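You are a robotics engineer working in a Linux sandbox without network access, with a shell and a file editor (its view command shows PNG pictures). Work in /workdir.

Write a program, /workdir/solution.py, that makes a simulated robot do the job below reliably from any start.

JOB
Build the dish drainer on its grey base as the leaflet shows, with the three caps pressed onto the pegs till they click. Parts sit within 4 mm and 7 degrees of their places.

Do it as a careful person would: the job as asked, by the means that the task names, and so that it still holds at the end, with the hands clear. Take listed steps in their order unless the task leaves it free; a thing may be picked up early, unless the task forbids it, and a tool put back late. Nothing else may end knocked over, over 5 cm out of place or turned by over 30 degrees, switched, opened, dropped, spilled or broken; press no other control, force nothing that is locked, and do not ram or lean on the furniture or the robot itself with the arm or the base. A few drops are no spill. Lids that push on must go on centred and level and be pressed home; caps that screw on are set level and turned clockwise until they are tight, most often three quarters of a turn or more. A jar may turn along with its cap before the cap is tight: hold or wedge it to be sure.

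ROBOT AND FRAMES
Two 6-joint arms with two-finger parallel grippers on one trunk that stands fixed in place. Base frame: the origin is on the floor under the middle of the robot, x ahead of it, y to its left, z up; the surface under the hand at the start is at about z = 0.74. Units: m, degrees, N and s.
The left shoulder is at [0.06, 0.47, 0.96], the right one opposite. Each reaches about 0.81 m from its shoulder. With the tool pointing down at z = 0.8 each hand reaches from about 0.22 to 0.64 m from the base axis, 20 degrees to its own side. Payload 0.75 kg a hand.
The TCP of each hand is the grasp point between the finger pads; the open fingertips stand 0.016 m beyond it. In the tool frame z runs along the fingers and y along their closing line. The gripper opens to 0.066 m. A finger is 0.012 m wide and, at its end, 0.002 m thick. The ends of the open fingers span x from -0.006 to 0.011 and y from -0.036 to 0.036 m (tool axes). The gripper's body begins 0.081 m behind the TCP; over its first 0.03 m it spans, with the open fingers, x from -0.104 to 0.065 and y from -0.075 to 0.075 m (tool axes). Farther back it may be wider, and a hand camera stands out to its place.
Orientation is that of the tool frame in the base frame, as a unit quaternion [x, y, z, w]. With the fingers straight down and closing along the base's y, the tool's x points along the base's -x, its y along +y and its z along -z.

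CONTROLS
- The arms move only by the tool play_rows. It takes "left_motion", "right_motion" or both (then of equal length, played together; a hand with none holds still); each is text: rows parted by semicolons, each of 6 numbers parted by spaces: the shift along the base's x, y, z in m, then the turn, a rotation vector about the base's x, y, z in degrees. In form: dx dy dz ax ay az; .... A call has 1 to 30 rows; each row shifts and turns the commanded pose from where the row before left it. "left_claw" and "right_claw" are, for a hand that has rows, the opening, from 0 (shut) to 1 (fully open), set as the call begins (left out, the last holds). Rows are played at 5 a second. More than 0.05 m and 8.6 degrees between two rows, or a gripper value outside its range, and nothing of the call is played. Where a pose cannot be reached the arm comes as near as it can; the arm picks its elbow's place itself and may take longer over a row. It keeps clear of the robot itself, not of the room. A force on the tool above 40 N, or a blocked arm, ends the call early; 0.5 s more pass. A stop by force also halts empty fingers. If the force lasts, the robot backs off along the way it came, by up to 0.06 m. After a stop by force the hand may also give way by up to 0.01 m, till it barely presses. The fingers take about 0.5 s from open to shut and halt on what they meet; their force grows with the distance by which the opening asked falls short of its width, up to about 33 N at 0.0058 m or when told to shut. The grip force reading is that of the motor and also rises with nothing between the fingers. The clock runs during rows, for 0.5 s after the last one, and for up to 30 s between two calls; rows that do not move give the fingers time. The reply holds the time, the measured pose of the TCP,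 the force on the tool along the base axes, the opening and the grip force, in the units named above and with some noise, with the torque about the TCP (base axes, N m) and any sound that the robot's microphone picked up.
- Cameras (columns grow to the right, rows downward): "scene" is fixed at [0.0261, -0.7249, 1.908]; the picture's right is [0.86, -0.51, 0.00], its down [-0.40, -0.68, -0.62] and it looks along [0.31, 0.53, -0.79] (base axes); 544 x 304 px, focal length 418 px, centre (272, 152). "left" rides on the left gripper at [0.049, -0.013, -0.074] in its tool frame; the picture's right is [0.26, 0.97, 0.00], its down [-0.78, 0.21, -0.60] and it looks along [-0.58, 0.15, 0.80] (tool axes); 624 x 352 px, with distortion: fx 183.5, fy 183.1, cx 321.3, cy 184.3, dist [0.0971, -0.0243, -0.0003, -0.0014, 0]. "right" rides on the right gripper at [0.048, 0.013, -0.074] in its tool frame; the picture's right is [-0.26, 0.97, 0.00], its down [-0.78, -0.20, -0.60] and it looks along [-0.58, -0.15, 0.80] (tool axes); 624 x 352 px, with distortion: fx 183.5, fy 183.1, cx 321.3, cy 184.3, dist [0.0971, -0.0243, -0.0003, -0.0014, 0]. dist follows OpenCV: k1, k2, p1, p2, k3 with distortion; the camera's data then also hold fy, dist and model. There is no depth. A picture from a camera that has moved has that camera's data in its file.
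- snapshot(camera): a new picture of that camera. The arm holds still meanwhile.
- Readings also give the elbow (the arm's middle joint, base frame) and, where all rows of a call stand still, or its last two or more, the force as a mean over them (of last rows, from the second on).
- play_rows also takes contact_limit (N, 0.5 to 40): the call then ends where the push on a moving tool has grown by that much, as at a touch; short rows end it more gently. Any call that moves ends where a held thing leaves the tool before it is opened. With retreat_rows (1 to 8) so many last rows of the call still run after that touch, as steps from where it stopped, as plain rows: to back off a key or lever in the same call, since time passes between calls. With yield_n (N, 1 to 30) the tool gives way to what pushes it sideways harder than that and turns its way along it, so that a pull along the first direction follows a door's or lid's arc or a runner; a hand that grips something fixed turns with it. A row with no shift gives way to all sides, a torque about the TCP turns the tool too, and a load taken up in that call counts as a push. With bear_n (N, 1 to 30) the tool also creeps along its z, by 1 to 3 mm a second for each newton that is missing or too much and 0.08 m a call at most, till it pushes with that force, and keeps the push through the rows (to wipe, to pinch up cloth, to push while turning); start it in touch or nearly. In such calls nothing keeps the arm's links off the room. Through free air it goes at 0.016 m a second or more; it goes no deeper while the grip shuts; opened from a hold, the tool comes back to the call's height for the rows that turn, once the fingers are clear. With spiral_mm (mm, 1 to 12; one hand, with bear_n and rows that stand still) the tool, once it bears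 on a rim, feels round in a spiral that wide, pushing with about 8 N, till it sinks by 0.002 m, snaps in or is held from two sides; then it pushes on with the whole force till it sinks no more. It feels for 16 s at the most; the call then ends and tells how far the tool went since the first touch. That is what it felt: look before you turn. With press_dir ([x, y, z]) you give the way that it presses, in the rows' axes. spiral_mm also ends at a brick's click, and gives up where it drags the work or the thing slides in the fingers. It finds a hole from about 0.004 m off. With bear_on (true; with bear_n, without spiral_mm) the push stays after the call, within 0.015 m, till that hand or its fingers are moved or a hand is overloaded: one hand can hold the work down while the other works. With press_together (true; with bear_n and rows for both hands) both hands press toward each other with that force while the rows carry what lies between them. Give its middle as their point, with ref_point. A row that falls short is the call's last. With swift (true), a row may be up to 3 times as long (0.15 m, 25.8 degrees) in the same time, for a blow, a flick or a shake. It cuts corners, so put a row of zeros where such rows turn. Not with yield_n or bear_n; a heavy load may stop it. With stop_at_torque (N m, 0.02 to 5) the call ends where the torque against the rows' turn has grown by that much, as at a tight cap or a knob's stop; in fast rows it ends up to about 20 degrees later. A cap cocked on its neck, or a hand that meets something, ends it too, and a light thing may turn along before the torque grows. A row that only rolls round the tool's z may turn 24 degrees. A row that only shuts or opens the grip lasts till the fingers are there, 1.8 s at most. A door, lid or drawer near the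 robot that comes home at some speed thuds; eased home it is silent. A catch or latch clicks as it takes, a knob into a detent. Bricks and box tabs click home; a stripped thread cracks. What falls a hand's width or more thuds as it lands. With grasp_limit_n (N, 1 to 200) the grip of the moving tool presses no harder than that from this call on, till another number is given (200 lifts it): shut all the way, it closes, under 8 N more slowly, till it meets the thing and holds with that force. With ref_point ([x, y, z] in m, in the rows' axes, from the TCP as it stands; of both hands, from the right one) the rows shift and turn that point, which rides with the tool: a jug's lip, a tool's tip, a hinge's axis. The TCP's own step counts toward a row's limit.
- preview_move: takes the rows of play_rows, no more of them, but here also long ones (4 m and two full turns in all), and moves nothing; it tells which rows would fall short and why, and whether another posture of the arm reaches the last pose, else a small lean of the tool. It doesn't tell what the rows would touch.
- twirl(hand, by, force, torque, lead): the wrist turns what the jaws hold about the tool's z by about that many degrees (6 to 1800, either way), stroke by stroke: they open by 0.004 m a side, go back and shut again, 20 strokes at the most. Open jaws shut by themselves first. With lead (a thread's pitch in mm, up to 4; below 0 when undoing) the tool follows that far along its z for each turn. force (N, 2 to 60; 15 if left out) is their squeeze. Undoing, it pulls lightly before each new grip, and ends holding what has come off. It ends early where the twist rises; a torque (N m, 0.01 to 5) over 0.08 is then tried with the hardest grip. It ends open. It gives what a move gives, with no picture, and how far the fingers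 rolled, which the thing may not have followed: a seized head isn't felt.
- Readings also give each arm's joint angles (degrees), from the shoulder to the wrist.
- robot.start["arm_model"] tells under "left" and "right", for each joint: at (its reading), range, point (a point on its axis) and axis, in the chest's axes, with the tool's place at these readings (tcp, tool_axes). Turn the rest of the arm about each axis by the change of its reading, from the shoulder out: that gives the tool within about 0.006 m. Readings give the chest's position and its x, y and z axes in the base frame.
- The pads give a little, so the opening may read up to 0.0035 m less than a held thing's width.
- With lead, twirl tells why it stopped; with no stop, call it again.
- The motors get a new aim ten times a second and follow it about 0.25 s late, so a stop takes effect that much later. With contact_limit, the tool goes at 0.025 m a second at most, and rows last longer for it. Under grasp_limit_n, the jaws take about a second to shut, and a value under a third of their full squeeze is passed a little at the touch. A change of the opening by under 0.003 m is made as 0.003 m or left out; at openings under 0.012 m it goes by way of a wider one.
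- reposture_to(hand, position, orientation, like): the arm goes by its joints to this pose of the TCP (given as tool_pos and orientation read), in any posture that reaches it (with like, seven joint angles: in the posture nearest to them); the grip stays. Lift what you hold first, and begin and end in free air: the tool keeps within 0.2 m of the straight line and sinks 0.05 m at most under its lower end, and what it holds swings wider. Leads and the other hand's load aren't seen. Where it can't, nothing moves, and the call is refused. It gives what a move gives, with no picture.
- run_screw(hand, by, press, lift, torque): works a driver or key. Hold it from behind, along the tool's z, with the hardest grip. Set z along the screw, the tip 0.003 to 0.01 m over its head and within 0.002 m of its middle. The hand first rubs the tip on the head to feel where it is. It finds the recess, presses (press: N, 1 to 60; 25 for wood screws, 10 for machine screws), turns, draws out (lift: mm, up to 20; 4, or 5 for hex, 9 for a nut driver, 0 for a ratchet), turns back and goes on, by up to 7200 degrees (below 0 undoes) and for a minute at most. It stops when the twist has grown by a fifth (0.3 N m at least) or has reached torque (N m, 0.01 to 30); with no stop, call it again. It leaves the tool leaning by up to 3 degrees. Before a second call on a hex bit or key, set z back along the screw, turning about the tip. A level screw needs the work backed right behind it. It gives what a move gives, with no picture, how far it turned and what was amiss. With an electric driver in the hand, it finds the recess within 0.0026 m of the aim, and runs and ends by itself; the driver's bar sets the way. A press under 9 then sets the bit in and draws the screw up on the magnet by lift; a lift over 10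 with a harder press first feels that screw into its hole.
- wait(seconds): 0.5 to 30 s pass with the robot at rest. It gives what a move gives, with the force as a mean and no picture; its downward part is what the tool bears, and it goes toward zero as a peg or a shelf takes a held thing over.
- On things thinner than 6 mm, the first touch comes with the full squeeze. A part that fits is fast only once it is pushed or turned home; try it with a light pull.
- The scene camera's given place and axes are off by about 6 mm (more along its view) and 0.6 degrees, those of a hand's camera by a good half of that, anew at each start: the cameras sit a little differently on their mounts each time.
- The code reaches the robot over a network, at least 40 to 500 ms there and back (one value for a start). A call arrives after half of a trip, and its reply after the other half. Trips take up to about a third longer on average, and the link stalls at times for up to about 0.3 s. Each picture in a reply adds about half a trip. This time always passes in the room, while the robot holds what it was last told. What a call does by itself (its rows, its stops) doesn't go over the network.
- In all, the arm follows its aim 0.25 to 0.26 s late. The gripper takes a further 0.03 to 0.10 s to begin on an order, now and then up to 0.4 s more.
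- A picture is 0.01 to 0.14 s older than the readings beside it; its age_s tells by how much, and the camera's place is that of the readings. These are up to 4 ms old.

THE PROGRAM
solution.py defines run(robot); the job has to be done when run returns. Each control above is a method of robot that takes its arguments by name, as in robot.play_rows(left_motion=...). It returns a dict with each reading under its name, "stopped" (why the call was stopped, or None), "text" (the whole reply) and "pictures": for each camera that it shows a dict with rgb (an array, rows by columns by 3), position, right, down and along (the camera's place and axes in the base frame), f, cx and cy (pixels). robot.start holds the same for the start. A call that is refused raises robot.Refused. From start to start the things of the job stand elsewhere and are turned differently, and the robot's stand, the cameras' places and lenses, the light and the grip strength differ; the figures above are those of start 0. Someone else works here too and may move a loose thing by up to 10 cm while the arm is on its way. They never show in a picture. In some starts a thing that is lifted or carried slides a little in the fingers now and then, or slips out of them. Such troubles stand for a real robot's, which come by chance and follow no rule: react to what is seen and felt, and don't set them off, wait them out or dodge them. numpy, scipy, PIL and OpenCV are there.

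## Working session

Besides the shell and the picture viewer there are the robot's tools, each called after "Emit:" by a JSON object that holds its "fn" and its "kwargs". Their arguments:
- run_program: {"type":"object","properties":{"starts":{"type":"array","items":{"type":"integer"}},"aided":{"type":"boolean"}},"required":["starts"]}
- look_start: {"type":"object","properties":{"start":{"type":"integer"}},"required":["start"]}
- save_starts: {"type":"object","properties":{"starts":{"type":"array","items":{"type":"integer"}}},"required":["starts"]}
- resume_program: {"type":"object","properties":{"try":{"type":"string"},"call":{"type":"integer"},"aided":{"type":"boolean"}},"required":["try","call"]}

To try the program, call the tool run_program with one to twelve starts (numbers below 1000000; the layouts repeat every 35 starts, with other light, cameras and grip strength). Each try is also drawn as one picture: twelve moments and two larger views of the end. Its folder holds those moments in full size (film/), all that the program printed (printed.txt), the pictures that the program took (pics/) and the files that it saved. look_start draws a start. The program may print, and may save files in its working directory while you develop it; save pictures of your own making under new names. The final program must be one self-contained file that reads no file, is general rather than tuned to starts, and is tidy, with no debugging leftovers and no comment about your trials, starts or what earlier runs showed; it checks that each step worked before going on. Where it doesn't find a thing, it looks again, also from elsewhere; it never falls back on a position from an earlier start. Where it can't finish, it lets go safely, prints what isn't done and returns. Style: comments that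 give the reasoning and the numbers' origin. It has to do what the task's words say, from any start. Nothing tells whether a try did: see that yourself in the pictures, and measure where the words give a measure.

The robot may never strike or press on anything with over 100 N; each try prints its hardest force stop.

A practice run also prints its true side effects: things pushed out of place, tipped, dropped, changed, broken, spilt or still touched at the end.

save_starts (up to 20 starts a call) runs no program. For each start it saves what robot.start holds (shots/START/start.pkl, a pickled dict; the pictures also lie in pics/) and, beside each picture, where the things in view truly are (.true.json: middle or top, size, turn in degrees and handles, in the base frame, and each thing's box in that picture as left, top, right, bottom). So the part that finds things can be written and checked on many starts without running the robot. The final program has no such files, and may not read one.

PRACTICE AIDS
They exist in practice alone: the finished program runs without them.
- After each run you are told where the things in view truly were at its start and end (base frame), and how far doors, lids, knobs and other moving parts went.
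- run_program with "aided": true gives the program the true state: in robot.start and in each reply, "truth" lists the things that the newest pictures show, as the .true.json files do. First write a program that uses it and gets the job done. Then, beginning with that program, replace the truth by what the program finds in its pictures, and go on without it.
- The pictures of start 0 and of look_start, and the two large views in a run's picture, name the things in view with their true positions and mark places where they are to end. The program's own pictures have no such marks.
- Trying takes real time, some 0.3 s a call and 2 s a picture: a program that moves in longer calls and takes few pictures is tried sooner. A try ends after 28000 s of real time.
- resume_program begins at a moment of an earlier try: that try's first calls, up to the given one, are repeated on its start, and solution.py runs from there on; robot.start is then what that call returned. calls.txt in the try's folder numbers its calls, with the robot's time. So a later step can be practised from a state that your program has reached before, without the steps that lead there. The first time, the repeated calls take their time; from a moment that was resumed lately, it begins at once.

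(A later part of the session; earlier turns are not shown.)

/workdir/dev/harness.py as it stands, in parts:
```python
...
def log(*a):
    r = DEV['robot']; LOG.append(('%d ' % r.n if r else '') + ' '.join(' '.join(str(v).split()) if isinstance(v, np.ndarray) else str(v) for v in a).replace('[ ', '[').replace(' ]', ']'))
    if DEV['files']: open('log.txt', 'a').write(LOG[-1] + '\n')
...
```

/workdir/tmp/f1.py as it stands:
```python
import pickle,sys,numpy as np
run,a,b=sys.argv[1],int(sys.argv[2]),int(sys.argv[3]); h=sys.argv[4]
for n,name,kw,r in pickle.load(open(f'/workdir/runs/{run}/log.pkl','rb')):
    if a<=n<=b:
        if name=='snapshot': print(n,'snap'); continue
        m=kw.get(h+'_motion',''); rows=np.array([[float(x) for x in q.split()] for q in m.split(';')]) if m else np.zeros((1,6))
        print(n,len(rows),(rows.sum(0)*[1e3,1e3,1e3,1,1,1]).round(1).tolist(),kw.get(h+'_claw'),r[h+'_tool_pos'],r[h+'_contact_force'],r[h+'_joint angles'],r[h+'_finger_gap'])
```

Emit:
{"fn": "run_program", "kwargs": {"starts": [151,126,127,129,130,131,133,134,135,136,137,138], "aided": true}}

```text
start 151: the program ran to its end; ended at 971 s after 789 calls; force stops 0; side effects: none; picture: runs/042_start151/film.png
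truly, at the start (base frame, m): drainer base middle [0.411, 0.072, 0.75], turned 177.0 degrees; notched bearer middle [0.442, 0.409, 0.753], turned -89.0 degrees; notched bearer middle [0.511, 0.513, 0.753], turned 125.0 degrees; hoop rail middle [0.465, 0.247, 0.754], turned -2.0 degrees; hoop rail middle [0.425, 0.295, 0.754], turned 0.0 degrees; peg rail middle [0.438, 0.361, 0.761], turned 3.0 degrees; plate hoop middle [0.554, -0.159, 0.794], turned -92.0 degrees; plate hoop middle [0.553, -0.203, 0.794], turned -92.0 degrees; plate hoop middle [0.551, -0.247, 0.794], turned -92.0 degrees; plate hoop middle [0.55, -0.291, 0.794], turned -92.0 degrees; plate hoop middle [0.549, -0.335, 0.794], turned -92.0 degrees; glass peg middle [0.461, -0.178, 0.8], turned -92.0 degrees; glass peg middle [0.458, -0.244, 0.8], turned -92.0 degrees; glass peg middle [0.456, -0.31, 0.8], turned -92.0 degrees; cutlery cup middle [0.34, -0.294, 0.785], turned -138.0 degrees; peg cap middle [0.262, -0.319, 0.749], turned 56.0 degrees
truly, at the end (base frame, m): drainer base middle [0.385, 0.023, 0.75], turned 177.0 degrees; notched bearer middle [0.506, 0.018, 0.759], turned -3.0 degrees; notched bearer middle [0.266, 0.029, 0.759], turned -3.0 degrees; hoop rail middle [0.386, 0.023, 0.771], turned -3.0 degrees; hoop rail middle [0.389, 0.099, 0.771], turned -3.0 degrees; peg rail middle [0.382, -0.053, 0.778], turned 178.0 degrees; plate hoop middle [0.292, 0.065, 0.817], turned -2.0 degrees; plate hoop middle [0.34, 0.064, 0.817], turned -2.0 degrees; plate hoop middle [0.483, 0.057, 0.817], turned -2.0 degrees; plate hoop middle [0.437, 0.059, 0.817], turned -2.0 degrees; plate hoop middle [0.388, 0.061, 0.817], turned -2.0 degrees; glass peg middle [0.478, -0.057, 0.823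], turned -34.0 degrees; glass peg middle [0.418, -0.054, 0.823], turned -46.0 degrees; glass peg middle [0.358, -0.051, 0.823], turned 12.0 degrees; cutlery cup middle [0.274, -0.048, 0.829], turned -154.0 degrees; peg cap middle [0.418, -0.054, 0.875], turned -172.0 degrees
The drainer is built.
789 JUDGE ok br1.7 br0.9 hl1.0 hl0.1 pl1.1 hp1.3 hp1.1 hp1.1 hp2.2 hp1.0 pg1.4 pg1.3 pg1.1 cp1.2 cp1.3 calls 789 t 970.9 cpu 146

start 126: the program ran to its end; ended at 1092 s after 754 calls; force stops 0; side effects: none; picture: runs/042_start126/film.png
truly, at the start (base frame, m): drainer base middle [0.508, -0.009, 0.75], turned 91.0 degrees; notched bearer middle [0.486, 0.356, 0.753], turned -86.0 degrees; notched bearer middle [0.415, 0.498, 0.753], turned 163.0 degrees; hoop rail middle [0.463, 0.197, 0.754], turned 0.0 degrees; hoop rail middle [0.456, 0.249, 0.754], turned 4.0 degrees; peg rail middle [0.546, 0.313, 0.761], turned 0.0 degrees; plate hoop middle [0.602, -0.252, 0.794], turned -90.0 degrees; plate hoop middle [0.603, -0.296, 0.794], turned -90.0 degrees; plate hoop middle [0.603, -0.34, 0.794], turned -90.0 degrees; plate hoop middle [0.603, -0.384, 0.794], turned -90.0 degrees; plate hoop middle [0.603, -0.428, 0.794], turned -90.0 degrees; glass peg middle [0.509, -0.274, 0.8], turned -90.0 degrees; glass peg middle [0.51, -0.34, 0.8], turned -90.0 degrees; glass peg middle [0.51, -0.406, 0.8], turned -90.0 degrees; cutlery cup middle [0.382, -0.492, 0.785], turned -131.0 degrees; peg cap middle [0.386, -0.31, 0.749], turned 121.0 degrees
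truly, at the end (base frame, m): drainer base middle [0.394, -0.039, 0.75], turned 90.0 degrees; notched bearer middle [0.394, 0.081, 0.759], turned -90.0 degrees; notched bearer middle [0.395, -0.159, 0.759], turned -90.0 degrees; hoop rail middle [0.394, -0.039, 0.771], turned -90.0 degrees; hoop rail middle [0.318, -0.039, 0.771], turned -90.0 degrees; peg rail middle [0.47, -0.038, 0.778], turned -90.0 degrees; plate hoop middle [0.357, -0.087, 0.817], turned -90.0 degrees; plate hoop middle [0.356, 0.055, 0.817], turned -90.0 degrees; plate hoop middle [0.357, -0.135, 0.817], turned -90.0 degrees; plate hoop middle [0.356, 0.007, 0.817], turned -90.0 degrees; plate hoop middle [0.356, -0.041, 0.817], turned -90.0 degrees; glass peg middle [0.47, 0.057, 0.823], turned 14.0 degrees; glass peg middle [0.47, -0.002, 0.823], turned 0.0 degrees; glass peg middle [0.47, -0.062, 0.823], turned 17.0 degrees; cutlery cup middle [0.471, -0.146, 0.829], turned -28.0 degrees; peg cap middle [0.47, 0.057, 0.875], turned 59.0 degrees
The drainer is built.
754 JUDGE ok br0.0 br1.0 hl0.0 hl0.0 pl1.1 hp1.0 hp2.0 hp1.0 hp2.0 hp2.0 pg0.0 pg1.0 pg1.0 cp1.5 cp0.0 calls 754 t 1091.1 cpu 166

start 127: the program ran to its end; ended at 1097 s after 810 calls; force stops 0; side effects: none; picture: runs/042_start127/film.png
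truly, at the start (base frame, m): drainer base middle [0.412, -0.081, 0.75], turned -89.0 degrees; notched bearer middle [0.482, 0.33, 0.753], turned -85.0 degrees; notched bearer middle [0.326, 0.381, 0.753], turned -92.0 degrees; hoop rail middle [0.425, 0.141, 0.754], turned 1.0 degrees; hoop rail middle [0.407, 0.233, 0.754], turned -166.0 degrees; peg rail middle [0.443, 0.442, 0.761], turned 175.0 degrees; plate hoop middle [0.564, -0.326, 0.794], turned -95.0 degrees; plate hoop middle [0.56, -0.37, 0.794], turned -95.0 degrees; plate hoop middle [0.556, -0.413, 0.794], turned -95.0 degrees; plate hoop middle [0.552, -0.457, 0.794], turned -95.0 degrees; plate hoop middle [0.548, -0.501, 0.794], turned -95.0 degrees; glass peg middle [0.469, -0.339, 0.8], turned -95.0 degrees; glass peg middle [0.463, -0.405, 0.8], turned -95.0 degrees; glass peg middle [0.457, -0.471, 0.8], turned -95.0 degrees; cutlery cup middle [0.37, -0.374, 0.785], turned -41.0 degrees; peg cap middle [0.354, -0.446, 0.749], turned -142.0 degrees
truly, at the end (base frame, m): drainer base middle [0.381, -0.053, 0.75], turned -89.0 degrees; notched bearer middle [0.385, -0.173, 0.759], turned -88.0 degrees; notched bearer middle [0.379, 0.067, 0.759], turned 92.0 degrees; hoop rail middle [0.382, -0.053, 0.771], turned -88.0 degrees; hoop rail middle [0.306, -0.055, 0.771], turned 92.0 degrees; peg rail middle [0.458, -0.051, 0.778], turned -88.0 degrees; plate hoop middle [0.342, 0.044, 0.817], turned -89.0 degrees; plate hoop middle [0.343, -0.007, 0.817], turned -89.0 degrees; plate hoop middle [0.345, -0.1, 0.817], turned -89.0 degrees; plate hoop middle [0.344, -0.052, 0.817], turned -89.0 degrees; plate hoop middle [0.346, -0.148, 0.817], turned -89.0 degrees; glass peg middle [0.456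, 0.046, 0.823], turned 1.0 degrees; glass peg middle [0.459, -0.074, 0.823], turned 1.0 degrees; glass peg middle [0.457, -0.014, 0.823], turned -118.0 degrees; cutlery cup middle [0.461, -0.158, 0.829], turned 96.0 degrees; peg cap middle [0.457, -0.014, 0.875], turned 163.0 degrees
Trouble: the bearer is not home
The drainer is built.
810 JUDGE ok br1.9 br0.1 hl1.0 hl1.2 pl1.3 hp1.8 hp1.6 hp2.0 hp1.9 hp2.1 pg1.8 pg2.3 pg1.8 cp2.7 cp1.8 calls 810 t 1096.2 cpu 154

start 129: the program ran to its end; ended at 1389 s after 886 calls; force stops 0; side effects: none; picture: runs/042_start129/film.png
truly, at the start (base frame, m): drainer base middle [0.539, -0.064, 0.75], turned -88.0 degrees; notched bearer middle [0.485, 0.434, 0.753], turned 66.0 degrees; notched bearer middle [0.592, 0.335, 0.753], turned -100.0 degrees; hoop rail middle [0.553, 0.146, 0.754], turned 1.0 degrees; hoop rail middle [0.525, 0.2, 0.754], turned 4.0 degrees; peg rail middle [0.521, 0.273, 0.761], turned -2.0 degrees; plate hoop middle [0.646, -0.335, 0.794], turned -114.0 degrees; plate hoop middle [0.629, -0.375, 0.794], turned -114.0 degrees; plate hoop middle [0.611, -0.415, 0.794], turned -114.0 degrees; plate hoop middle [0.593, -0.455, 0.794], turned -114.0 degrees; plate hoop middle [0.575, -0.496, 0.794], turned -114.0 degrees; glass peg middle [0.552, -0.317, 0.8], turned -114.0 degrees; glass peg middle [0.526, -0.377, 0.8], turned -114.0 degrees; glass peg middle [0.499, -0.438, 0.8], turned -114.0 degrees; cutlery cup middle [0.367, -0.289, 0.785], turned 68.0 degrees; peg cap middle [0.426, -0.401, 0.749], turned -95.0 degrees
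truly, at the end (base frame, m): drainer base middle [0.444, -0.067, 0.75], turned -88.0 degrees; notched bearer middle [0.44, 0.053, 0.759], turned -88.0 degrees; notched bearer middle [0.449, -0.187, 0.759], turned -88.0 degrees; hoop rail middle [0.444, -0.067, 0.771], turned -88.0 degrees; hoop rail middle [0.368, -0.07, 0.771], turned -88.0 degrees; peg rail middle [0.52, -0.064, 0.778], turned -88.0 degrees; plate hoop middle [0.409, -0.166, 0.817], turned -88.0 degrees; plate hoop middle [0.403, 0.028, 0.817], turned -88.0 degrees; plate hoop middle [0.405, -0.02, 0.817], turned -88.0 degrees; plate hoop middle [0.407, -0.066, 0.817], turned -88.0 degrees; plate hoop middle [0.408, -0.116, 0.817], turned -88.0 degrees; glass peg middle [0.517, 0.032, 0.823], turned -149.0 degrees; glass peg middle [0.521, -0.088, 0.823], turned -148.0 degrees; glass peg middle [0.519, -0.028, 0.823], turned -133.0 degrees; cutlery cup middle [0.525, -0.172, 0.829], turned -6.0 degrees; peg cap middle [0.519, -0.028, 0.875], turned -139.0 degrees
The drainer is built.
886 JUDGE ok br0.2 br0.8 hl0.0 hl0.4 pl0.6 hp1.8 hp0.5 hp0.7 hp2.5 hp0.4 pg0.6 pg0.4 pg0.5 cp1.4 cp0.5 calls 886 t 1388.0 cpu 175

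start 130: the program ran to its end; ended at 1433 s after 1060 calls; force stops 0; side effects: none; picture: runs/042_start130/film.png
truly, at the start (base frame, m): drainer base middle [0.559, 0.135, 0.75], turned -86.0 degrees; notched bearer middle [0.486, 0.505, 0.753], turned -85.0 degrees; notched bearer middle [0.534, 0.618, 0.753], turned -111.0 degrees; hoop rail middle [0.538, 0.342, 0.754], turned -2.0 degrees; hoop rail middle [0.566, 0.391, 0.754], turned -2.0 degrees; peg rail middle [0.626, 0.443, 0.761], turned 0.0 degrees; plate hoop middle [0.614, -0.09, 0.794], turned -89.0 degrees; plate hoop middle [0.615, -0.134, 0.794], turned -89.0 degrees; plate hoop middle [0.616, -0.178, 0.794], turned -89.0 degrees; plate hoop middle [0.617, -0.222, 0.794], turned -89.0 degrees; plate hoop middle [0.618, -0.266, 0.794], turned -89.0 degrees; glass peg middle [0.521, -0.114, 0.8], turned -89.0 degrees; glass peg middle [0.523, -0.18, 0.8], turned -89.0 degrees; glass peg middle [0.525, -0.246, 0.8], turned -89.0 degrees; cutlery cup middle [0.448, -0.352, 0.785], turned 79.0 degrees; peg cap middle [0.379, 0.184, 0.749], turned -4.0 degrees
truly, at the end (base frame, m): drainer base middle [0.447, 0.115, 0.75], turned -85.0 degrees; notched bearer middle [0.438, 0.235, 0.759], turned -86.0 degrees; notched bearer middle [0.457, -0.004, 0.759], turned -86.0 degrees; hoop rail middle [0.372, 0.11, 0.771], turned -85.0 degrees; hoop rail middle [0.448, 0.115, 0.771], turned -85.0 degrees; peg rail middle [0.523, 0.121, 0.778], turned -85.0 degrees; plate hoop middle [0.418, 0.017, 0.817], turned -86.0 degrees; plate hoop middle [0.414, 0.065, 0.817], turned -85.0 degrees; plate hoop middle [0.41, 0.112, 0.817], turned -85.0 degrees; plate hoop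 middle [0.402, 0.208, 0.817], turned -86.0 degrees; plate hoop middle [0.406, 0.16, 0.817], turned -86.0 degrees; glass peg middle [0.52, 0.157, 0.823], turned -12.0 degrees; glass peg middle [0.516, 0.217, 0.823], turned -55.0 degrees; glass peg middle [0.525, 0.097, 0.823], turned 5.0 degrees; cutlery cup middle [0.532, 0.013, 0.829], turned 38.0 degrees; peg cap middle [0.516, 0.217, 0.875], turned -32.0 degrees
The drainer is built.
1060 JUDGE ok br1.5 br0.7 hl1.8 hl1.0 pl0.9 hp1.1 hp1.3 hp0.9 hp1.4 hp1.2 pg0.6 pg1.7 pg0.7 cp1.2 cp1.7 calls 1060 t 1432.1 cpu 212

start 131: the program ran to its end; ended at 679 s after 555 calls; force stops 0; side effects: none; picture: runs/042_start131/film.png
truly, at the start (base frame, m): drainer base middle [0.417, 0.069, 0.75], turned -4.0 degrees; notched bearer middle [0.483, 0.249, 0.753], turned -90.0 degrees; notched bearer middle [0.42, 0.587, 0.753], turned -128.0 degrees; hoop rail middle [0.416, 0.295, 0.754], turned 1.0 degrees; hoop rail middle [0.425, 0.35, 0.754], turned -2.0 degrees; peg rail middle [0.448, 0.398, 0.761], turned -1.0 degrees; plate hoop middle [0.512, -0.131, 0.794], turned -91.0 degrees; plate hoop middle [0.511, -0.175, 0.794], turned -91.0 degrees; plate hoop middle [0.51, -0.219, 0.794], turned -91.0 degrees; plate hoop middle [0.509, -0.263, 0.794], turned -91.0 degrees; plate hoop middle [0.508, -0.307, 0.794], turned -91.0 degrees; glass peg middle [0.418, -0.151, 0.8], turned -91.0 degrees; glass peg middle [0.417, -0.217, 0.8], turned -91.0 degrees; glass peg middle [0.416, -0.283, 0.8], turned -91.0 degrees; cutlery cup middle [0.264, -0.215, 0.785], turned -25.0 degrees; peg cap middle [0.357, -0.097, 0.749], turned 123.0 degrees
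truly, at the end (base frame, m): drainer base middle [0.391, 0.043, 0.75], turned -5.0 degrees; notched bearer middle [0.272, 0.053, 0.759], turned 175.0 degrees; notched bearer middle [0.511, 0.033, 0.759], turned -5.0 degrees; hoop rail middle [0.392, 0.043, 0.771], turned -5.0 degrees; hoop rail middle [0.398, 0.119, 0.771], turned -5.0 degrees; peg rail middle [0.386, -0.033, 0.778], turned 175.0 degrees; plate hoop middle [0.493, 0.072, 0.817], turned -5.0 degrees; plate hoop middle [0.273, 0.062, 0.777], turned 175.0 degrees; plate hoop middle [0.443, 0.076, 0.817], turned -5.0 degrees; plate hoop middle [0.395, 0.081, 0.817], turned -5.0 degrees; plate hoop middle [0.349, 0.085, 0.817], turned -5.0 degrees; glass peg middle [0.418, -0.151, 0.8], turned -91.0 degrees; glass peg middle [0.417, -0.217, 0.8], turned -91.0 degrees; glass peg middle [0.416, -0.283, 0.8], turned -91.0 degrees; cutlery cup middle [0.264, -0.215, 0.785], turned -25.0 degrees; peg cap middle [0.357, -0.097, 0.749], turned 123.0 degrees
Trouble: the hoop is not where it was
Giving up: no way to the seat of a hoop. Not in place: hoop, peg, peg, peg, cap, cap, cap, cup.
555 JUDGE BAD br0.7 br0.6 hl1.0 hl0.5 pl1.7 hp3.1 hp54.8 hp1.1 hp0.7 hp2.5 pg182.6 pg248.3 cp197.2 cp142.5 cp388.3 calls 555 t 679.0 cpu 119

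start 133: the program ran to its end; ended at 1115 s after 830 calls; force stops 0; side effects: none; picture: runs/042_start133/film.png
truly, at the start (base frame, m): drainer base middle [0.414, -0.009, 0.75], turned -6.0 degrees; notched bearer middle [0.447, 0.517, 0.753], turned 103.0 degrees; notched bearer middle [0.32, 0.412, 0.753], turned 79.0 degrees; hoop rail middle [0.444, 0.168, 0.754], turned -4.0 degrees; hoop rail middle [0.407, 0.234, 0.754], turned 5.0 degrees; peg rail middle [0.476, 0.319, 0.761], turned 7.0 degrees; plate hoop middle [0.563, -0.223, 0.794], turned -100.0 degrees; plate hoop middle [0.555, -0.267, 0.794], turned -100.0 degrees; plate hoop middle [0.548, -0.31, 0.794], turned -100.0 degrees; plate hoop middle [0.54, -0.353, 0.794], turned -100.0 degrees; plate hoop middle [0.532, -0.397, 0.794], turned -100.0 degrees; glass peg middle [0.468, -0.229, 0.8], turned -100.0 degrees; glass peg middle [0.456, -0.294, 0.8], turned -100.0 degrees; glass peg middle [0.445, -0.359, 0.8], turned -100.0 degrees; cutlery cup middle [0.312, -0.366, 0.785], turned -32.0 degrees; peg cap middle [0.37, -0.281, 0.749], turned 143.0 degrees
truly, at the end (base frame, m): drainer base middle [0.394, -0.034, 0.75], turned -6.0 degrees; notched bearer middle [0.514, -0.045, 0.759], turned -6.0 degrees; notched bearer middle [0.275, -0.023, 0.759], turned 174.0 degrees; hoop rail middle [0.395, -0.034, 0.771], turned -5.0 degrees; hoop rail middle [0.402, 0.041, 0.771], turned -5.0 degrees; peg rail middle [0.387, -0.109, 0.778], turned 175.0 degrees; plate hoop middle [0.304, 0.013, 0.817], turned -6.0 degrees; plate hoop middle [0.35, 0.008, 0.817], turned -6.0 degrees; plate hoop middle [0.398, 0.004, 0.817], turned -6.0 degrees; plate hoop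 middle [0.496, -0.006, 0.817], turned -6.0 degrees; plate hoop middle [0.446, -0.001, 0.817], turned -6.0 degrees; glass peg middle [0.482, -0.118, 0.823], turned -156.0 degrees; glass peg middle [0.363, -0.107, 0.823], turned -140.0 degrees; glass peg middle [0.423, -0.112, 0.823], turned -110.0 degrees; cutlery cup middle [0.28, -0.099, 0.829], turned 10.0 degrees; peg cap middle [0.423, -0.112, 0.875], turned 53.0 degrees
Trouble: the cup is not where it was
The drainer is built.
830 JUDGE ok br1.7 br1.6 hl1.0 hl0.6 pl1.2 hp1.7 hp0.8 hp0.2 hp2.6 hp0.4 pg1.7 pg0.8 pg1.8 cp1.6 cp1.8 calls 830 t 1114.8 cpu 169

start 134: the program ran to its end; ended at 1268 s after 1060 calls; force stops 0; side effects: none; picture: runs/042_start134/film.png
truly, at the start (base frame, m): drainer base middle [0.429, 0.061, 0.75], turned 89.0 degrees; notched bearer middle [0.356, 0.584, 0.753], turned -85.0 degrees; notched bearer middle [0.367, 0.515, 0.753], turned -83.0 degrees; hoop rail middle [0.417, 0.303, 0.754], turned -2.0 degrees; hoop rail middle [0.409, 0.359, 0.754], turned -1.0 degrees; peg rail middle [0.437, 0.448, 0.761], turned -4.0 degrees; plate hoop middle [0.535, -0.179, 0.794], turned -92.0 degrees; plate hoop middle [0.534, -0.223, 0.794], turned -92.0 degrees; plate hoop middle [0.532, -0.267, 0.794], turned -92.0 degrees; plate hoop middle [0.53, -0.311, 0.794], turned -92.0 degrees; plate hoop middle [0.528, -0.355, 0.794], turned -92.0 degrees; glass peg middle [0.442, -0.198, 0.8], turned -92.0 degrees; glass peg middle [0.439, -0.264, 0.8], turned -92.0 degrees; glass peg middle [0.436, -0.329, 0.8], turned -92.0 degrees; cutlery cup middle [0.339, -0.377, 0.785], turned 9.0 degrees; peg cap middle [0.358, -0.216, 0.749], turned -19.0 degrees
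truly, at the end (base frame, m): drainer base middle [0.393, 0.041, 0.75], turned 90.0 degrees; notched bearer middle [0.392, -0.079, 0.759], turned 90.0 degrees; notched bearer middle [0.392, 0.161, 0.759], turned -90.0 degrees; hoop rail middle [0.392, 0.04, 0.771], turned -90.0 degrees; hoop rail middle [0.316, 0.041, 0.771], turned -90.0 degrees; peg rail middle [0.468, 0.041, 0.778], turned -90.0 degrees; plate hoop middle [0.354, 0.039, 0.817], turned -90.0 degrees; plate hoop middle [0.354, -0.008, 0.817], turned -90.0 degrees; plate hoop middle [0.354, -0.057, 0.817], turned -90.0 degrees; plate hoop middle [0.354, 0.089, 0.817], turned -90.0 degrees; plate hoop middle [0.354, 0.134, 0.817], turned -90.0 degrees; glass peg middle [0.468, 0.136, 0.823], turned 30.0 degrees; glass peg middle [0.468, 0.076, 0.823], turned 14.0 degrees; glass peg middle [0.468, 0.017, 0.823], turned 92.0 degrees; cutlery cup middle [0.467, -0.068, 0.829], turned 113.0 degrees; peg cap middle [0.468, 0.136, 0.875], turned -35.0 degrees
Trouble: the peg is not where it was
The drainer is built.
1060 JUDGE ok br1.0 br1.0 hl1.4 hl1.0 pl1.1 hp2.2 hp1.4 hp2.2 hp1.0 hp3.2 pg1.4 pg1.4 pg1.0 cp2.3 cp1.4 calls 1060 t 1268.3 cpu 257

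start 135: the program ran to its end; ended at 1265 s after 895 calls; force stops 0; side effects: none; picture: runs/042_start135/film.png
truly, at the start (base frame, m): drainer base middle [0.543, 0.126, 0.75], turned -84.0 degrees; notched bearer middle [0.491, 0.503, 0.753], turned 90.0 degrees; notched bearer middle [0.643, 0.563, 0.753], turned 79.0 degrees; hoop rail middle [0.512, 0.335, 0.754], turned -2.0 degrees; hoop rail middle [0.493, 0.407, 0.754], turned -1.0 degrees; peg rail middle [0.525, 0.45, 0.761], turned 0.0 degrees; plate hoop middle [0.652, -0.109, 0.794], turned -91.0 degrees; plate hoop middle [0.652, -0.153, 0.794], turned -91.0 degrees; plate hoop middle [0.651, -0.197, 0.794], turned -91.0 degrees; plate hoop middle [0.651, -0.241, 0.794], turned -91.0 degrees; plate hoop middle [0.65, -0.285, 0.794], turned -91.0 degrees; glass peg middle [0.559, -0.13, 0.8], turned -91.0 degrees; glass peg middle [0.558, -0.196, 0.8], turned -91.0 degrees; glass peg middle [0.557, -0.262, 0.8], turned -91.0 degrees; cutlery cup middle [0.441, -0.405, 0.785], turned 150.0 degrees; peg cap middle [0.373, 0.176, 0.749], turned 127.0 degrees
truly, at the end (base frame, m): drainer base middle [0.461, 0.107, 0.75], turned -84.0 degrees; notched bearer middle [0.448, 0.226, 0.759], turned 97.0 degrees; notched bearer middle [0.475, -0.012, 0.759], turned 97.0 degrees; hoop rail middle [0.461, 0.107, 0.771], turned -83.0 degrees; hoop rail middle [0.386, 0.098, 0.771], turned -83.0 degrees; peg rail middle [0.537, 0.115, 0.778], turned -83.0 degrees; plate hoop middle [0.429, 0.057, 0.817], turned -83.0 degrees; plate hoop middle [0.434, 0.005, 0.817], turned -83.0 degrees; plate hoop middle [0.424, 0.103, 0.817], turned -83.0 degrees; plate hoop middle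 [0.418, 0.151, 0.817], turned -83.0 degrees; plate hoop middle [0.413, 0.198, 0.817], turned -83.0 degrees; glass peg middle [0.54, 0.091, 0.823], turned -100.0 degrees; glass peg middle [0.533, 0.151, 0.823], turned -128.0 degrees; glass peg middle [0.526, 0.211, 0.823], turned -114.0 degrees; cutlery cup middle [0.549, 0.008, 0.829], turned -99.0 degrees; peg cap middle [0.533, 0.151, 0.875], turned -87.0 degrees
The drainer is built.
895 JUDGE ok br0.6 br1.5 hl0.0 hl1.2 pl0.7 hp1.9 hp2.7 hp0.8 hp0.3 hp0.5 pg0.9 pg0.3 pg0.8 cp1.3 cp0.3 calls 895 t 1264.2 cpu 216

start 136: the program ran to its end; ended at 1093 s after 937 calls; force stops 0; side effects: none; picture: runs/042_start136/film.png
truly, at the start (base frame, m): drainer base middle [0.528, -0.016, 0.75], turned 89.0 degrees; notched bearer middle [0.461, 0.351, 0.753], turned -91.0 degrees; notched bearer middle [0.668, 0.481, 0.753], turned -154.0 degrees; hoop rail middle [0.503, 0.195, 0.754], turned 4.0 degrees; hoop rail middle [0.529, 0.246, 0.754], turned 0.0 degrees; peg rail middle [0.51, 0.309, 0.761], turned 1.0 degrees; plate hoop middle [0.61, -0.247, 0.794], turned -90.0 degrees; plate hoop middle [0.61, -0.291, 0.794], turned -90.0 degrees; plate hoop middle [0.61, -0.335, 0.794], turned -90.0 degrees; plate hoop middle [0.61, -0.379, 0.794], turned -90.0 degrees; plate hoop middle [0.61, -0.423, 0.794], turned -90.0 degrees; glass peg middle [0.517, -0.269, 0.8], turned -90.0 degrees; glass peg middle [0.517, -0.335, 0.8], turned -90.0 degrees; glass peg middle [0.517, -0.401, 0.8], turned -90.0 degrees; cutlery cup middle [0.582, -0.509, 0.785], turned 170.0 degrees; peg cap middle [0.361, -0.344, 0.749], turned 59.0 degrees
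truly, at the end (base frame, m): drainer base middle [0.439, -0.048, 0.75], turned 88.0 degrees; notched bearer middle [0.435, -0.168, 0.759], turned 88.0 degrees; notched bearer middle [0.444, 0.072, 0.759], turned -92.0 degrees; hoop rail middle [0.44, -0.048, 0.771], turned -92.0 degrees; hoop rail middle [0.364, -0.045, 0.771], turned -92.0 degrees; peg rail middle [0.515, -0.051, 0.778], turned -92.0 degrees; plate hoop middle [0.4, -0.095, 0.817], turned -92.0 degrees; plate hoop middle [0.398, -0.143, 0.817], turned -92.0 degrees; plate hoop middle [0.404, 0.001, 0.817], turned -92.0 degrees; plate hoop middle [0.402, -0.047, 0.817], turned -92.0 degrees; plate hoop middle [0.406, 0.049, 0.817], turned -92.0 degrees; glass peg middle [0.518, 0.045, 0.823], turned 30.0 degrees; glass peg middle [0.517, -0.014, 0.823], turned 11.0 degrees; glass peg middle [0.514, -0.075, 0.823], turned 13.0 degrees; cutlery cup middle [0.512, -0.158, 0.829], turned 155.0 degrees; peg cap middle [0.517, -0.014, 0.875], turned 177.0 degrees
Trouble: the cup is not where it was
The drainer is built.
937 JUDGE ok br0.2 br0.8 hl1.0 hl1.0 pl0.6 hp0.7 hp0.5 hp1.3 hp1.0 hp1.6 pg0.4 pg1.0 pg0.4 cp1.1 cp1.0 calls 937 t 1092.9 cpu 171

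start 137: the program ran to its end; ended at 1051 s after 791 calls; force stops 0; side effects: none; picture: runs/042_start137/film.png
truly, at the start (base frame, m): drainer base middle [0.372, 0.12, 0.75], turned -4.0 degrees; notched bearer middle [0.304, 0.472, 0.753], turned -91.0 degrees; notched bearer middle [0.501, 0.551, 0.753], turned -65.0 degrees; hoop rail middle [0.389, 0.287, 0.754], turned 1.0 degrees; hoop rail middle [0.389, 0.343, 0.754], turned 1.0 degrees; peg rail middle [0.385, 0.402, 0.761], turned 1.0 degrees; plate hoop middle [0.375, -0.076, 0.794], turned -68.0 degrees; plate hoop middle [0.391, -0.117, 0.794], turned -68.0 degrees; plate hoop middle [0.407, -0.158, 0.794], turned -68.0 degrees; plate hoop middle [0.423, -0.199, 0.794], turned -68.0 degrees; plate hoop middle [0.44, -0.24, 0.794], turned -68.0 degrees; glass peg middle [0.296, -0.131, 0.8], turned -68.0 degrees; glass peg middle [0.321, -0.193, 0.8], turned -68.0 degrees; glass peg middle [0.345, -0.254, 0.8], turned -68.0 degrees; cutlery cup middle [0.562, -0.376, 0.785], turned -96.0 degrees; peg cap middle [0.22, -0.099, 0.749], turned -88.0 degrees
truly, at the end (base frame, m): drainer base middle [0.367, 0.104, 0.75], turned -2.0 degrees; notched bearer middle [0.487, 0.1, 0.759], turned -2.0 degrees; notched bearer middle [0.247, 0.108, 0.759], turned 178.0 degrees; hoop rail middle [0.37, 0.181, 0.771], turned -2.0 degrees; hoop rail middle [0.368, 0.105, 0.771], turned -2.0 degrees; peg rail middle [0.365, 0.028, 0.778], turned 178.0 degrees; plate hoop middle [0.464, 0.139, 0.817], turned -2.0 degrees; plate hoop middle [0.417, 0.141, 0.817], turned -2.0 degrees; plate hoop middle [0.369, 0.143, 0.817], turned -1.0 degrees; plate hoop middle [0.321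, 0.144, 0.817], turned -1.0 degrees; plate hoop middle [0.272, 0.146, 0.817], turned -1.0 degrees; glass peg middle [0.46, 0.025, 0.823], turned -38.0 degrees; glass peg middle [0.4, 0.027, 0.823], turned 11.0 degrees; glass peg middle [0.341, 0.029, 0.823], turned -120.0 degrees; cutlery cup middle [0.257, 0.032, 0.829], turned -68.0 degrees; peg cap middle [0.34, 0.029, 0.875], turned 92.0 degrees
The drainer is built.
791 JUDGE ok br0.2 br0.2 hl1.1 hl1.4 pl0.8 hp0.5 hp1.0 hp1.2 hp0.7 hp0.8 pg0.4 pg0.4 pg0.6 cp0.8 cp0.4 calls 791 t 1050.9 cpu 143

start 138: the program did not end by itself; ended at 57 s after 37 calls; force stops 0; side effects: none; picture: runs/042_start138/film.png
truly, at the start (base frame, m): drainer base middle [0.597, 0.039, 0.75], turned -92.0 degrees; notched bearer middle [0.616, 0.404, 0.753], turned -84.0 degrees; notched bearer middle [0.473, 0.527, 0.753], turned -49.0 degrees; hoop rail middle [0.582, 0.241, 0.754], turned 1.0 degrees; hoop rail middle [0.656, 0.291, 0.754], turned -1.0 degrees; peg rail middle [0.603, 0.335, 0.761], turned -1.0 degrees; plate hoop middle [0.605, -0.182, 0.794], turned -85.0 degrees; plate hoop middle [0.608, -0.226, 0.794], turned -85.0 degrees; plate hoop middle [0.612, -0.27, 0.794], turned -85.0 degrees; plate hoop middle [0.616, -0.314, 0.794], turned -85.0 degrees; plate hoop middle [0.62, -0.358, 0.794], turned -85.0 degrees; glass peg middle [0.514, -0.212, 0.8], turned -85.0 degrees; glass peg middle [0.519, -0.278, 0.8], turned -85.0 degrees; glass peg middle [0.525, -0.343, 0.8], turned -85.0 degrees; cutlery cup middle [0.741, -0.362, 0.785], turned 19.0 degrees; peg cap middle [0.45, -0.241, 0.749], turned 134.0 degrees
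truly, at the end (base frame, m): drainer base middle [0.597, 0.039, 0.75], turned -92.0 degrees; notched bearer middle [0.616, 0.404, 0.753], turned -84.0 degrees; notched bearer middle [0.473, 0.527, 0.753], turned -49.0 degrees; hoop rail middle [0.582, 0.241, 0.754], turned 1.0 degrees; hoop rail middle [0.656, 0.291, 0.754], turned -1.0 degrees; peg rail middle [0.603, 0.335, 0.761], turned -1.0 degrees; plate hoop middle [0.605, -0.182, 0.794], turned -85.0 degrees; plate hoop middle [0.608, -0.226, 0.794], turned -85.0 degrees; plate hoop middle [0.612, -0.27, 0.794], turned -85.0 degrees; plate hoop middle [0.616, -0.314, 0.794], turned -85.0 degrees; plate hoop middle [0.62, -0.358, 0.794], turned -85.0 degrees; glass peg middle [0.519, -0.278, 0.8], turned -85.0 degrees; glass peg middle [0.525, -0.343, 0.8], turned -85.0 degrees; cutlery cup middle [0.741, -0.362, 0.785], turned 19.0 degrees; peg cap middle [0.394, -0.033, 0.749], turned -94.0 degrees; hoop holder middle [0.585, -0.272, 0.752], turned -85.0 degrees
```

```bash
cd /workdir/runs; cat 042_start138/printed.txt | tail -5 | cut -c1-300; tail -8 042_start138/log.txt | cut -c1-200; grep -c think 042_start138/log.txt; grep rehearsed 042_start138/log.txt; echo; n=$(grep -n "TROUBLE" 042_start131/log.txt | head -1 | cut -d: -f1); sed -n "$((n-14)),\$p" 042_start131/log.txt | cut -c1-200 | grep -v "see \[.*\] tray T" | head -40
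```

```text
37 mount 1.00
37 mount 1.00
0

510    WIDE [14.89 0.98] [6. 0.5 -0.2 0.3 -3.9 1.2]
512    see [0.2 -0.2 0.1] hoop [-0.1 -0.4 0.1 -0.3 0. 0.1] 21/0.69 c1.00 T(-3 4 0 y1.6 t-6) tray T(-0 3 0 y0.4 t0)
512   show [-0.007 -0.021 0.] 0.48 1.38
514    see [0.2 -0. 0.1] hoop [-0. 0. 0. 0. -0. 0.] 20/0.74 c1.00 T(-4 4 0 y2.0 t-6) tray T(-0 3 0 y0.4 t0)
514   show [0.007 -0.021 0.] 0.48 0.99
517    see [0.1 -0.1 -0.] hoop [-0. -0.1 0. -0.1 0. 0.1] 21/0.69 c1.00 T(-4 4 0 y1.7 t-5) tray T(-0 3 0 y0.4 t0)
529   plunge [-6.6 -24.5 19.6] 25.4 3 [-5.7 -20.8 14.6] F [-2.4 -9.3 0.] sd [1. 0.4 1. 0.4] 
530   plunge [-6.6 -24.5 19.6] 25.4 3 [-5.8 -19.2 8.3] F [-2.6 -8.4 0.7] sd [1. 0.4 1. 0.4] 
531   down [-5.5 -17.4 1.9] F [0.7 2.1 2.8]
532   down [-6.2 -20.4 -3.] F [-3.9 -15.2 -0.3]
533    see [-0. 0.3 -0.] hoop [-0.1 -0.3 0. -0.2 0.1 -0.] 19/0.70 c1.00 T(-4 4 0 y1.6 t-5) tray T(-0 3 0 y0.4 t0)
533    WIDE [23.79 0.79] [-4.5 3.3 0.8 1.9 2.7 -1.]
533   home [-8.3 -25.1 -2.1] -0.1
537    see [0.1 0.1 0.1] hoop [0.1 -0.1 -0.1 0.2 0.1 -0.1] 25/0.09 c0.00 T(-51 5 0 y0.6 t-2) tray T(-0 3 0 y0.4 t0) ODD hoop 25/0.09 c540/0.00
537 TROUBLE the hoop is not where it was
537 CK trouble t None
538 SEARCH close ('hoop', array([0.298, 0.091, 0.768]))
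551 CK search t None
551 confirm hoop [0.299 0.091 0.771]: 54 0.04 colour 0.00
551 clues [(0.7, [0.229, -0.012, 0.803])]
551 confirm hoop [0.228 -0.011  0.803]: 34 0.35 colour 0.95
551    holes 0.00 up -0.37
551 confirm hoop [0.244 -0.011  0.8 ]: 37 0.35 colour 0.99
551    holes 0.00 up -0.33
551 confirm hoop [0.26  -0.009  0.797]: 36 0.27 colour 0.96
551 confirm hoop [0.274 -0.004  0.792]: 36 0.28 colour 0.99
551 confirm hoop [0.287 0.004 0.786]: 34 0.29 colour 0.98
551 confirm hoop [0.298 0.013 0.781]: 37 0.35 colour 0.97
551    holes 0.00 up -0.13
551 confirm hoop [0.308 0.024 0.775]: 36 0.30 colour 0.97
551    holes 0.00 up -0.05
551 confirm hoop [0.147 0.111 0.772]: 50 0.19 colour 0.97
551 confirm hoop [0.143 0.097 0.778]: 57 0.21 colour 0.92
551 confirm hoop [0.141 0.082 0.784]: 57 0.24 colour 0.96
551 confirm hoop [0.141 0.068 0.789]: 49 0.22 colour 0.86
551 confirm hoop [0.145 0.053 0.795]: 53 0.24 colour 0.91
551 confirm hoop [0.151 0.039 0.799]: 50 0.25 colour 0.91
551 confirm hoop [0.16  0.026 0.802]: 46 0.28 colour 0.92
551 confirm hoop [0.17  0.014 0.804]: 43 0.30 colour 0.85
551 confirm hoop [0.183 0.004 0.806]: 28 0.34 colour 0.83
```

```bash
cd /workdir/tmp; grep -n "PICK\|PLACE\|!!" ../runs/042_start131/log.txt | tail -5 | cut -c1-200; awk '$1>=500 && $1<=510' ../runs/042_start131/log.txt | cut -c1-170; python3 f1.py 042_start131 505 521 right | cut -c1-200; ls ../runs/042_start138; tail -3 ../runs/042_start138/calls.txt | cut -c1-200; dmesg 2>/dev/null | tail -3; cat /sys/fs/cgroup/memory.events /sys/fs/cgroup/memory.peak /sys/fs/cgroup/memory.max 2>/dev/null
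```

```text
256:354 PLACE right hoop [0.393 0.084 0.768] reach 0.565 lean 31 q456 -23 52 -15
286:411 PICK right hoop [0.51 -0.303 0.745] reach 0.474 lean 31 q456 -35 63 48
292:429 PLACE right hoop [0.346 0.087 0.768] reach 0.550 lean 31 q456 -26 51 -7
311:468 PICK right hoop [0.511 -0.171 0.745] reach 0.520 lean 18 q456 -20 61 48
318:484 PLACE right hoop [0.298 0.091 0.768] reach 0.576 lean 14 q456 -7 70 -15
507   plunge [-2.4 -6.9 22.2] 7.3 3 [-2.4 -8.5 17.2] F [-4.1 -14.1 8.3] sd [0.7 0.3 0.7 0.3] 
510    see [-0. 0. -0.1] hoop [0.1 -0. 0. -0. -0. -0.1] 15/0.68 c1.00 T(-4 2 0 y0.7 t-4) tray T(-0 3 0 y0.4 t0)
510    WIDE [14.89 0.98] [6. 0.5 -0.2 0.3 -3.9 1.2]
505 1 [6.3, 3.1, -18.1, -0.1, -0.0, -0.2] 0.0 [0.3002, 0.0788, 0.8858] [-6.3, -15.2, -1.1] [71.5, 57.9, 0.0, 30.4, -15.5, 88.5, -11.4] 0.0097
506 1 [-0.2, -0.2, -5.1, -0.1, 0.1, -1.1] 0.0 [0.3013, 0.0799, 0.8824] [-2.2, -9.3, 0.3] [71.4, 58.9, 0.0, 29.0, -15.5, 89.0, -11.3] 0.0097
507 5 [-4.4, -1.5, -17.0, -1.6, 0.3, 0.6] 0.0 [0.3014, 0.0791, 0.8774] [-4.1, -14.1, 8.3] [71.4, 59.5, 0.0, 28.8, -15.6, 89.2, -11.1] 0.0097
508 2 [1.1, 2.2, 21.2, 1.0, -0.3, 0.4] 0.0 [0.3018, 0.0795, 0.8844] [-5.0, -15.8, -0.7] [71.4, 60.3, 0.0, 26.0, -15.8, 91.2, -11.7] 0.0097
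509 1 [-2.6, -6.6, 29.4, 0.7, -0.4, 0.3] 0.0 [0.299, 0.0725, 0.9012] [5.7, 19.2, 0.3] [71.4, 56.1, 0.0, 30.9, -15.7, 90.4, -11.6] 0.0097
510 snap
511 1 [-9.9, -29.2, -5.8, -3.6, -0.1, -2.0] 0.0 [0.289, 0.0434, 0.8969] [6.2, 16.5, -1.2] [72.0, 48.8, 0.0, 45.9, -17.2, 86.9, -8.6] 0.0097
512 snap
513 1 [17.8, 0.0, -9.8, -0.7, 0.5, 0.4] 0.0 [0.3031, 0.0441, 0.8989] [-4.8, -15.1, -0.8] [70.6, 50.4, 0.0, 42.5, -17.1, 88.0, -10.8] 0.0097
514 snap
515 1 [-15.7, 9.0, 2.0, 0.3, 0.2, -0.6] 0.0 [0.2905, 0.0524, 0.9013] [-6.0, -16.2, -1.1] [72.0, 51.9, 0.0, 39.2, -16.8, 90.3, -9.7] 0.0097
516 1 [8.6, 9.6, -9.2, -0.2, 0.1, 0.1] 0.0 [0.2956, 0.0639, 0.8921] [-5.7, -16.7, -2.1] [71.9, 57.7, 0.0, 29.8, -16.8, 93.7, -10.6] 0.0097
517 snap
518 1 [-3.6, 3.3, -6.6, 0.3, 0.0, -0.4] 0.0 [0.2964, 0.0655, 0.8856] [-4.8, -16.4, -0.7] [71.8, 58.9, 0.0, 28.6, -16.7, 93.8, -10.4] 0.0097
519 1 [-0.3, -0.5, 8.8, 0.7, -0.2, 0.1] 0.0 [0.2959, 0.0643, 0.8788] [7.6, 19.8, -1.1] [71.8, 58.6, 0.0, 30.5, -16.7, 92.5, -10.2] 0.0097
520 1 [0.2, 0.4, 14.3, 0.7, -0.3, 0.6] 0.0 [0.2954, 0.0654, 0.895] [5.1, 17.2, -1.3] [71.8, 57.2, 0.0, 30.1, -16.5, 93.2, -10.4] 0.0097
521 1 [3.7, -2.1, -23.9, -1.7, 0.7, -0.4] 0.0 [0.2953, 0.0651, 0.8853] [-4.6, -13.4, -1.6] [71.8, 58.9, 0.0, 28.7, -16.4, 93.9, -10.7] 0.0097
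calls.txt
film
film.png
log.txt
pics
printed.txt
solution.py
start.pkl
35 54.2 s snapshot
36 57.0 s play_rows
37 57.2 s snapshot
```

```bash
cd /workdir/tmp; python3 f1.py 042_start131 484 504 right | cut -c1-170; python3 - <<'EOF'
import pickle
for n,name,kw,r in pickle.load(open('/workdir/runs/042_start131/log.pkl','rb')):
    if 484<=n<=530:
        m=[l for l in r['text'].split('\n') if 'allow' in l]
        if m: print(n,m[0][:200])
EOF
grep -n "JOINT_LOW\|JOINT_HIGH" ../src/e_kin.py; awk '$1>=484 && $1<=500' ../runs/042_start131/log.txt | cut -c1-170
```

```text
484 snap
485 6 [-6.4, -4.3, 119.7, 0.1, -0.0, -0.6] 0.0 [0.51, -0.1779, 0.9874] [0.0, 1.0, -4.2] [40.1, 33.5, 0.0, 57.0, -19.6, 84.6, 43.3] 0.0097
486 13 [-220.4, 239.6, -17.5, -8.0, 6.2, 84.4] 0.0 [0.2903, 0.0617, 0.9833] [-6.0, -14.4, -4.0] [69.8, 42.6, 0.0, 40.4, -9.4, 87.1, -13.4] 0.0097
487 4 [15.5, 22.7, -77.1, 0.2, -0.3, -0.7] 0.0 [0.3021, 0.0861, 0.9089] [0.0, -1.1, 3.0] [69.6, 50.2, 0.0, 40.5, -9.8, 78.6, -12.7] 0.0097
488 snap
489 2 [-0.9, -30.5, 0.5, -8.0, -3.2, -2.0] 0.0 [0.3065, 0.0527, 0.8924] [7.0, 17.8, -1.5] [70.0, 49.6, 0.0, 45.1, -15.6, 82.8, -10.5] 0.0097
490 snap
491 1 [-13.6, 2.0, 1.8, 0.4, -0.2, 0.2] 0.0 [0.2908, 0.0543, 0.894] [6.0, 17.2, -0.3] [71.6, 48.5, 0.0, 46.9, -15.8, 82.7, -9.0] 0.0097
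492 snap
493 1 [3.7, 9.1, -9.2, -1.1, 0.3, 0.8] 0.0 [0.2939, 0.0617, 0.8967] [-4.9, -14.6, -1.5] [71.6, 50.7, 0.0, 42.3, -15.9, 84.6, -9.6] 0.0097
494 1 [7.9, 11.7, -8.6, 0.2, 0.2, -0.5] 0.0 [0.2987, 0.075, 0.8879] [-7.3, -16.6, -0.7] [71.6, 56.6, 0.0, 32.5, -15.7, 88.2, -10.8] 0.0097
495 snap
496 1 [-2.9, 3.9, -4.5, 0.0, -0.0, 0.5] 0.0 [0.3003, 0.078, 0.8844] [-6.2, -17.3, -1.6] [71.5, 58.4, 0.0, 29.8, -15.5, 89.1, -11.2] 0.0097
497 1 [0.4, 2.6, -4.2, 0.5, -0.0, 0.2] 0.0 [0.3015, 0.0825, 0.8825] [0.5, 2.5, 1.3] [71.5, 59.2, 0.0, 28.6, -15.5, 88.5, -11.2] 0.0097
498 1 [-2.2, -5.7, 22.3, 0.1, -0.0, -0.3] 0.0 [0.2995, 0.0767, 0.889] [6.2, 18.0, -0.5] [71.5, 58.1, 0.0, 29.2, -15.5, 90.1, -11.5] 0.0097
499 1 [1.1, 0.3, -25.1, -1.4, 0.2, -0.5] 0.0 [0.3008, 0.0781, 0.8825] [0.8, 0.6, 2.1] [71.5, 58.8, 0.0, 29.2, -15.7, 89.3, -11.4] 0.0097
500 1 [0.7, 0.6, -3.1, 0.1, -0.0, -0.1] 0.0 [0.3008, 0.078, 0.878] [-3.1, -11.2, 2.9] [71.5, 59.2, 0.0, 29.3, -15.7, 89.2, -11.4] 0.0097
501 1 [-0.9, -1.2, 29.5, 1.6, -0.4, -0.1] 0.0 [0.3, 0.0763, 0.8875] [3.8, 8.7, -3.2] [71.5, 58.9, 0.0, 28.2, -15.8, 90.9, -11.4] 0.0097
502 1 [1.1, 1.9, -3.5, 0.4, -0.3, 0.2] 0.0 [0.3012, 0.0783, 0.8879] [6.1, 17.5, -0.8] [71.5, 58.7, 0.0, 28.4, -15.9, 90.0, -11.3] 0.0097
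503 1 [-1.4, -1.2, -27.2, -1.9, 0.9, 0.1] 0.0 [0.3001, 0.0782, 0.8793] [0.4, -0.2, 1.8] [71.5, 58.9, 0.0, 29.6, -15.6, 89.0, -11.1] 0.0097
504 1 [-0.5, -1.2, 30.3, 1.4, -0.5, 0.7] 0.0 [0.2988, 0.0749, 0.8867] [3.7, 11.5, -3.3] [71.5, 57.6, 0.0, 30.8, -15.6, 89.5, -11.3] 0.0097
485 right joints allow a turn about the tool's z of: [130.0, -210.0]
486 right joints allow a turn about the tool's z of: [180.0, -160.0]
487 right joints allow a turn about the tool's z of: [180.0, -160.0]
489 right joints allow a turn about the tool's z of: [180.0, -160.0]
491 right joints allow a turn about the tool's z of: [180.0, -160.0]
493 right joints allow a turn about the tool's z of: [180.0, -160.0]
494 right joints allow a turn about the tool's z of: [180.0, -160.0]
496 right joints allow a turn about the tool's z of: [180.0, -160.0]
497 right joints allow a turn about the tool's z of: [180.0, -160.0]
498 right joints allow a turn about the tool's z of: [180.0, -160.0]
499 right joints allow a turn about the tool's z of: [180.0, -160.0]
500 right joints allow a turn about the tool's z of: [180.0, -160.0]
501 right joints allow a turn about the tool's z of: [180.0, -160.0]
502 right joints allow a turn about the tool's z of: [180.0, -160.0]
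503 right joints allow a turn about the tool's z of: [180.0, -160.0]
504 right joints allow a turn about the tool's z of: [180.0, -160.0]
505 right joints allow a turn about the tool's z of: [180.0, -160.0]
506 right joints allow a turn about the tool's z of: [180.0, -160.0]
507 right joints allow a turn about the tool's z of: [180.0, -160.0]
508 right joints allow a turn about the tool's z of: [180.0, -160.0]
509 right joints allow a turn about the tool's z of: [180.0, -160.0]
511 right joints allow a turn about the tool's z of: [180.0, -160.0]
513 right joints allow a turn about the tool's z of: [180.0, -160.0]
515 right joints allow a turn about the tool's z of: [180.0, -160.0]
516 right joints allow a turn about the tool's z of: [180.0, -160.0]
518 right joints allow a turn about the tool's z of: [180.0, -160.0]
519 right joints allow a turn about the tool's z of: [180.0, -160.0]
520 right joints allow a turn about the tool's z of: [180.0, -160.0]
521 right joints allow a turn about the tool's z of: [180.0, -160.0]
522 right joints allow a turn about the tool's z of: [180.0, -160.0]
523 right joints allow a turn about the tool's z of: [180.0, -160.0]
524 right joints allow a turn about the tool's z of: [180.0, -160.0]
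525 right joints allow a turn about the tool's z of: [180.0, -160.0]
526 right joints allow a turn about the tool's z of: [180.0, -160.0]
527 right joints allow a turn about the tool's z of: [180.0, -160.0]
528 right joints allow a turn about the tool's z of: [180.0, -160.0]
529 right joints allow a turn about the tool's z of: [180.0, -160.0]
530 right joints allow a turn about the tool's z of: [180.0, -160.0]
11:JOINT_LOW = np.array([-175, -104, 2, -175, -105, -175]) * DEG
12:JOINT_HIGH = np.array([175, 70, 178, 175, 126, 175]) * DEG
484    see [-0.1 0.2 0.1] hoop [-0.1 -0.3 -0. -0.1 -0. -0.1] 7/0.57 c1.00 T(-6 3 1 y-0.8 t-10) tray T(0 3 0 y0.4 t0)
484    WIDE [11.85 0.79] [9.2 1.7 -0.1 1.1 -6.4 1.4]
484 PLACE right hoop [0.298 0.091 0.768] reach 0.576 lean 14 q456 -7 70 -15
488    see [0.2 0.2 -0.1] hoop [1.4 -0.1 -0.1 0. -0.7 0.1] 19/0.53 c1.00 T(-2 -3 0 y-0.5 t-8) tray T(0 3 0 y0.4 t0)
488    WIDE [23.43 0.75] [10.3 6.6 1. 3.9 -7.3 1.8]
490    see [0.2 0.1 0.] hoop [0. -0.2 0. -0.1 -0. -0.1] 23/0.71 c1.00 T(-4 3 1 y1.1 t-4) tray T(0 3 0 y0.4 t0)
490   show [0.007 -0.021 0.] 0.45 0.66
492    see [0. -0.1 0.] hoop [0. -0. 0. -0. -0. -0.] 23/0.72 c1.00 T(-5 1 1 y1.3 t-3) tray T(0 3 0 y0.4 t0)
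492   show [-0.007 -0.021 0.] 0.45 0.58
495    see [0.4 -0. 0.1] hoop [0. -0. 0. -0. -0. -0.] 15/0.78 c1.00 T(-5 2 1 y0.6 t-4) tray T(0 3 0 y0.4 t0)
```

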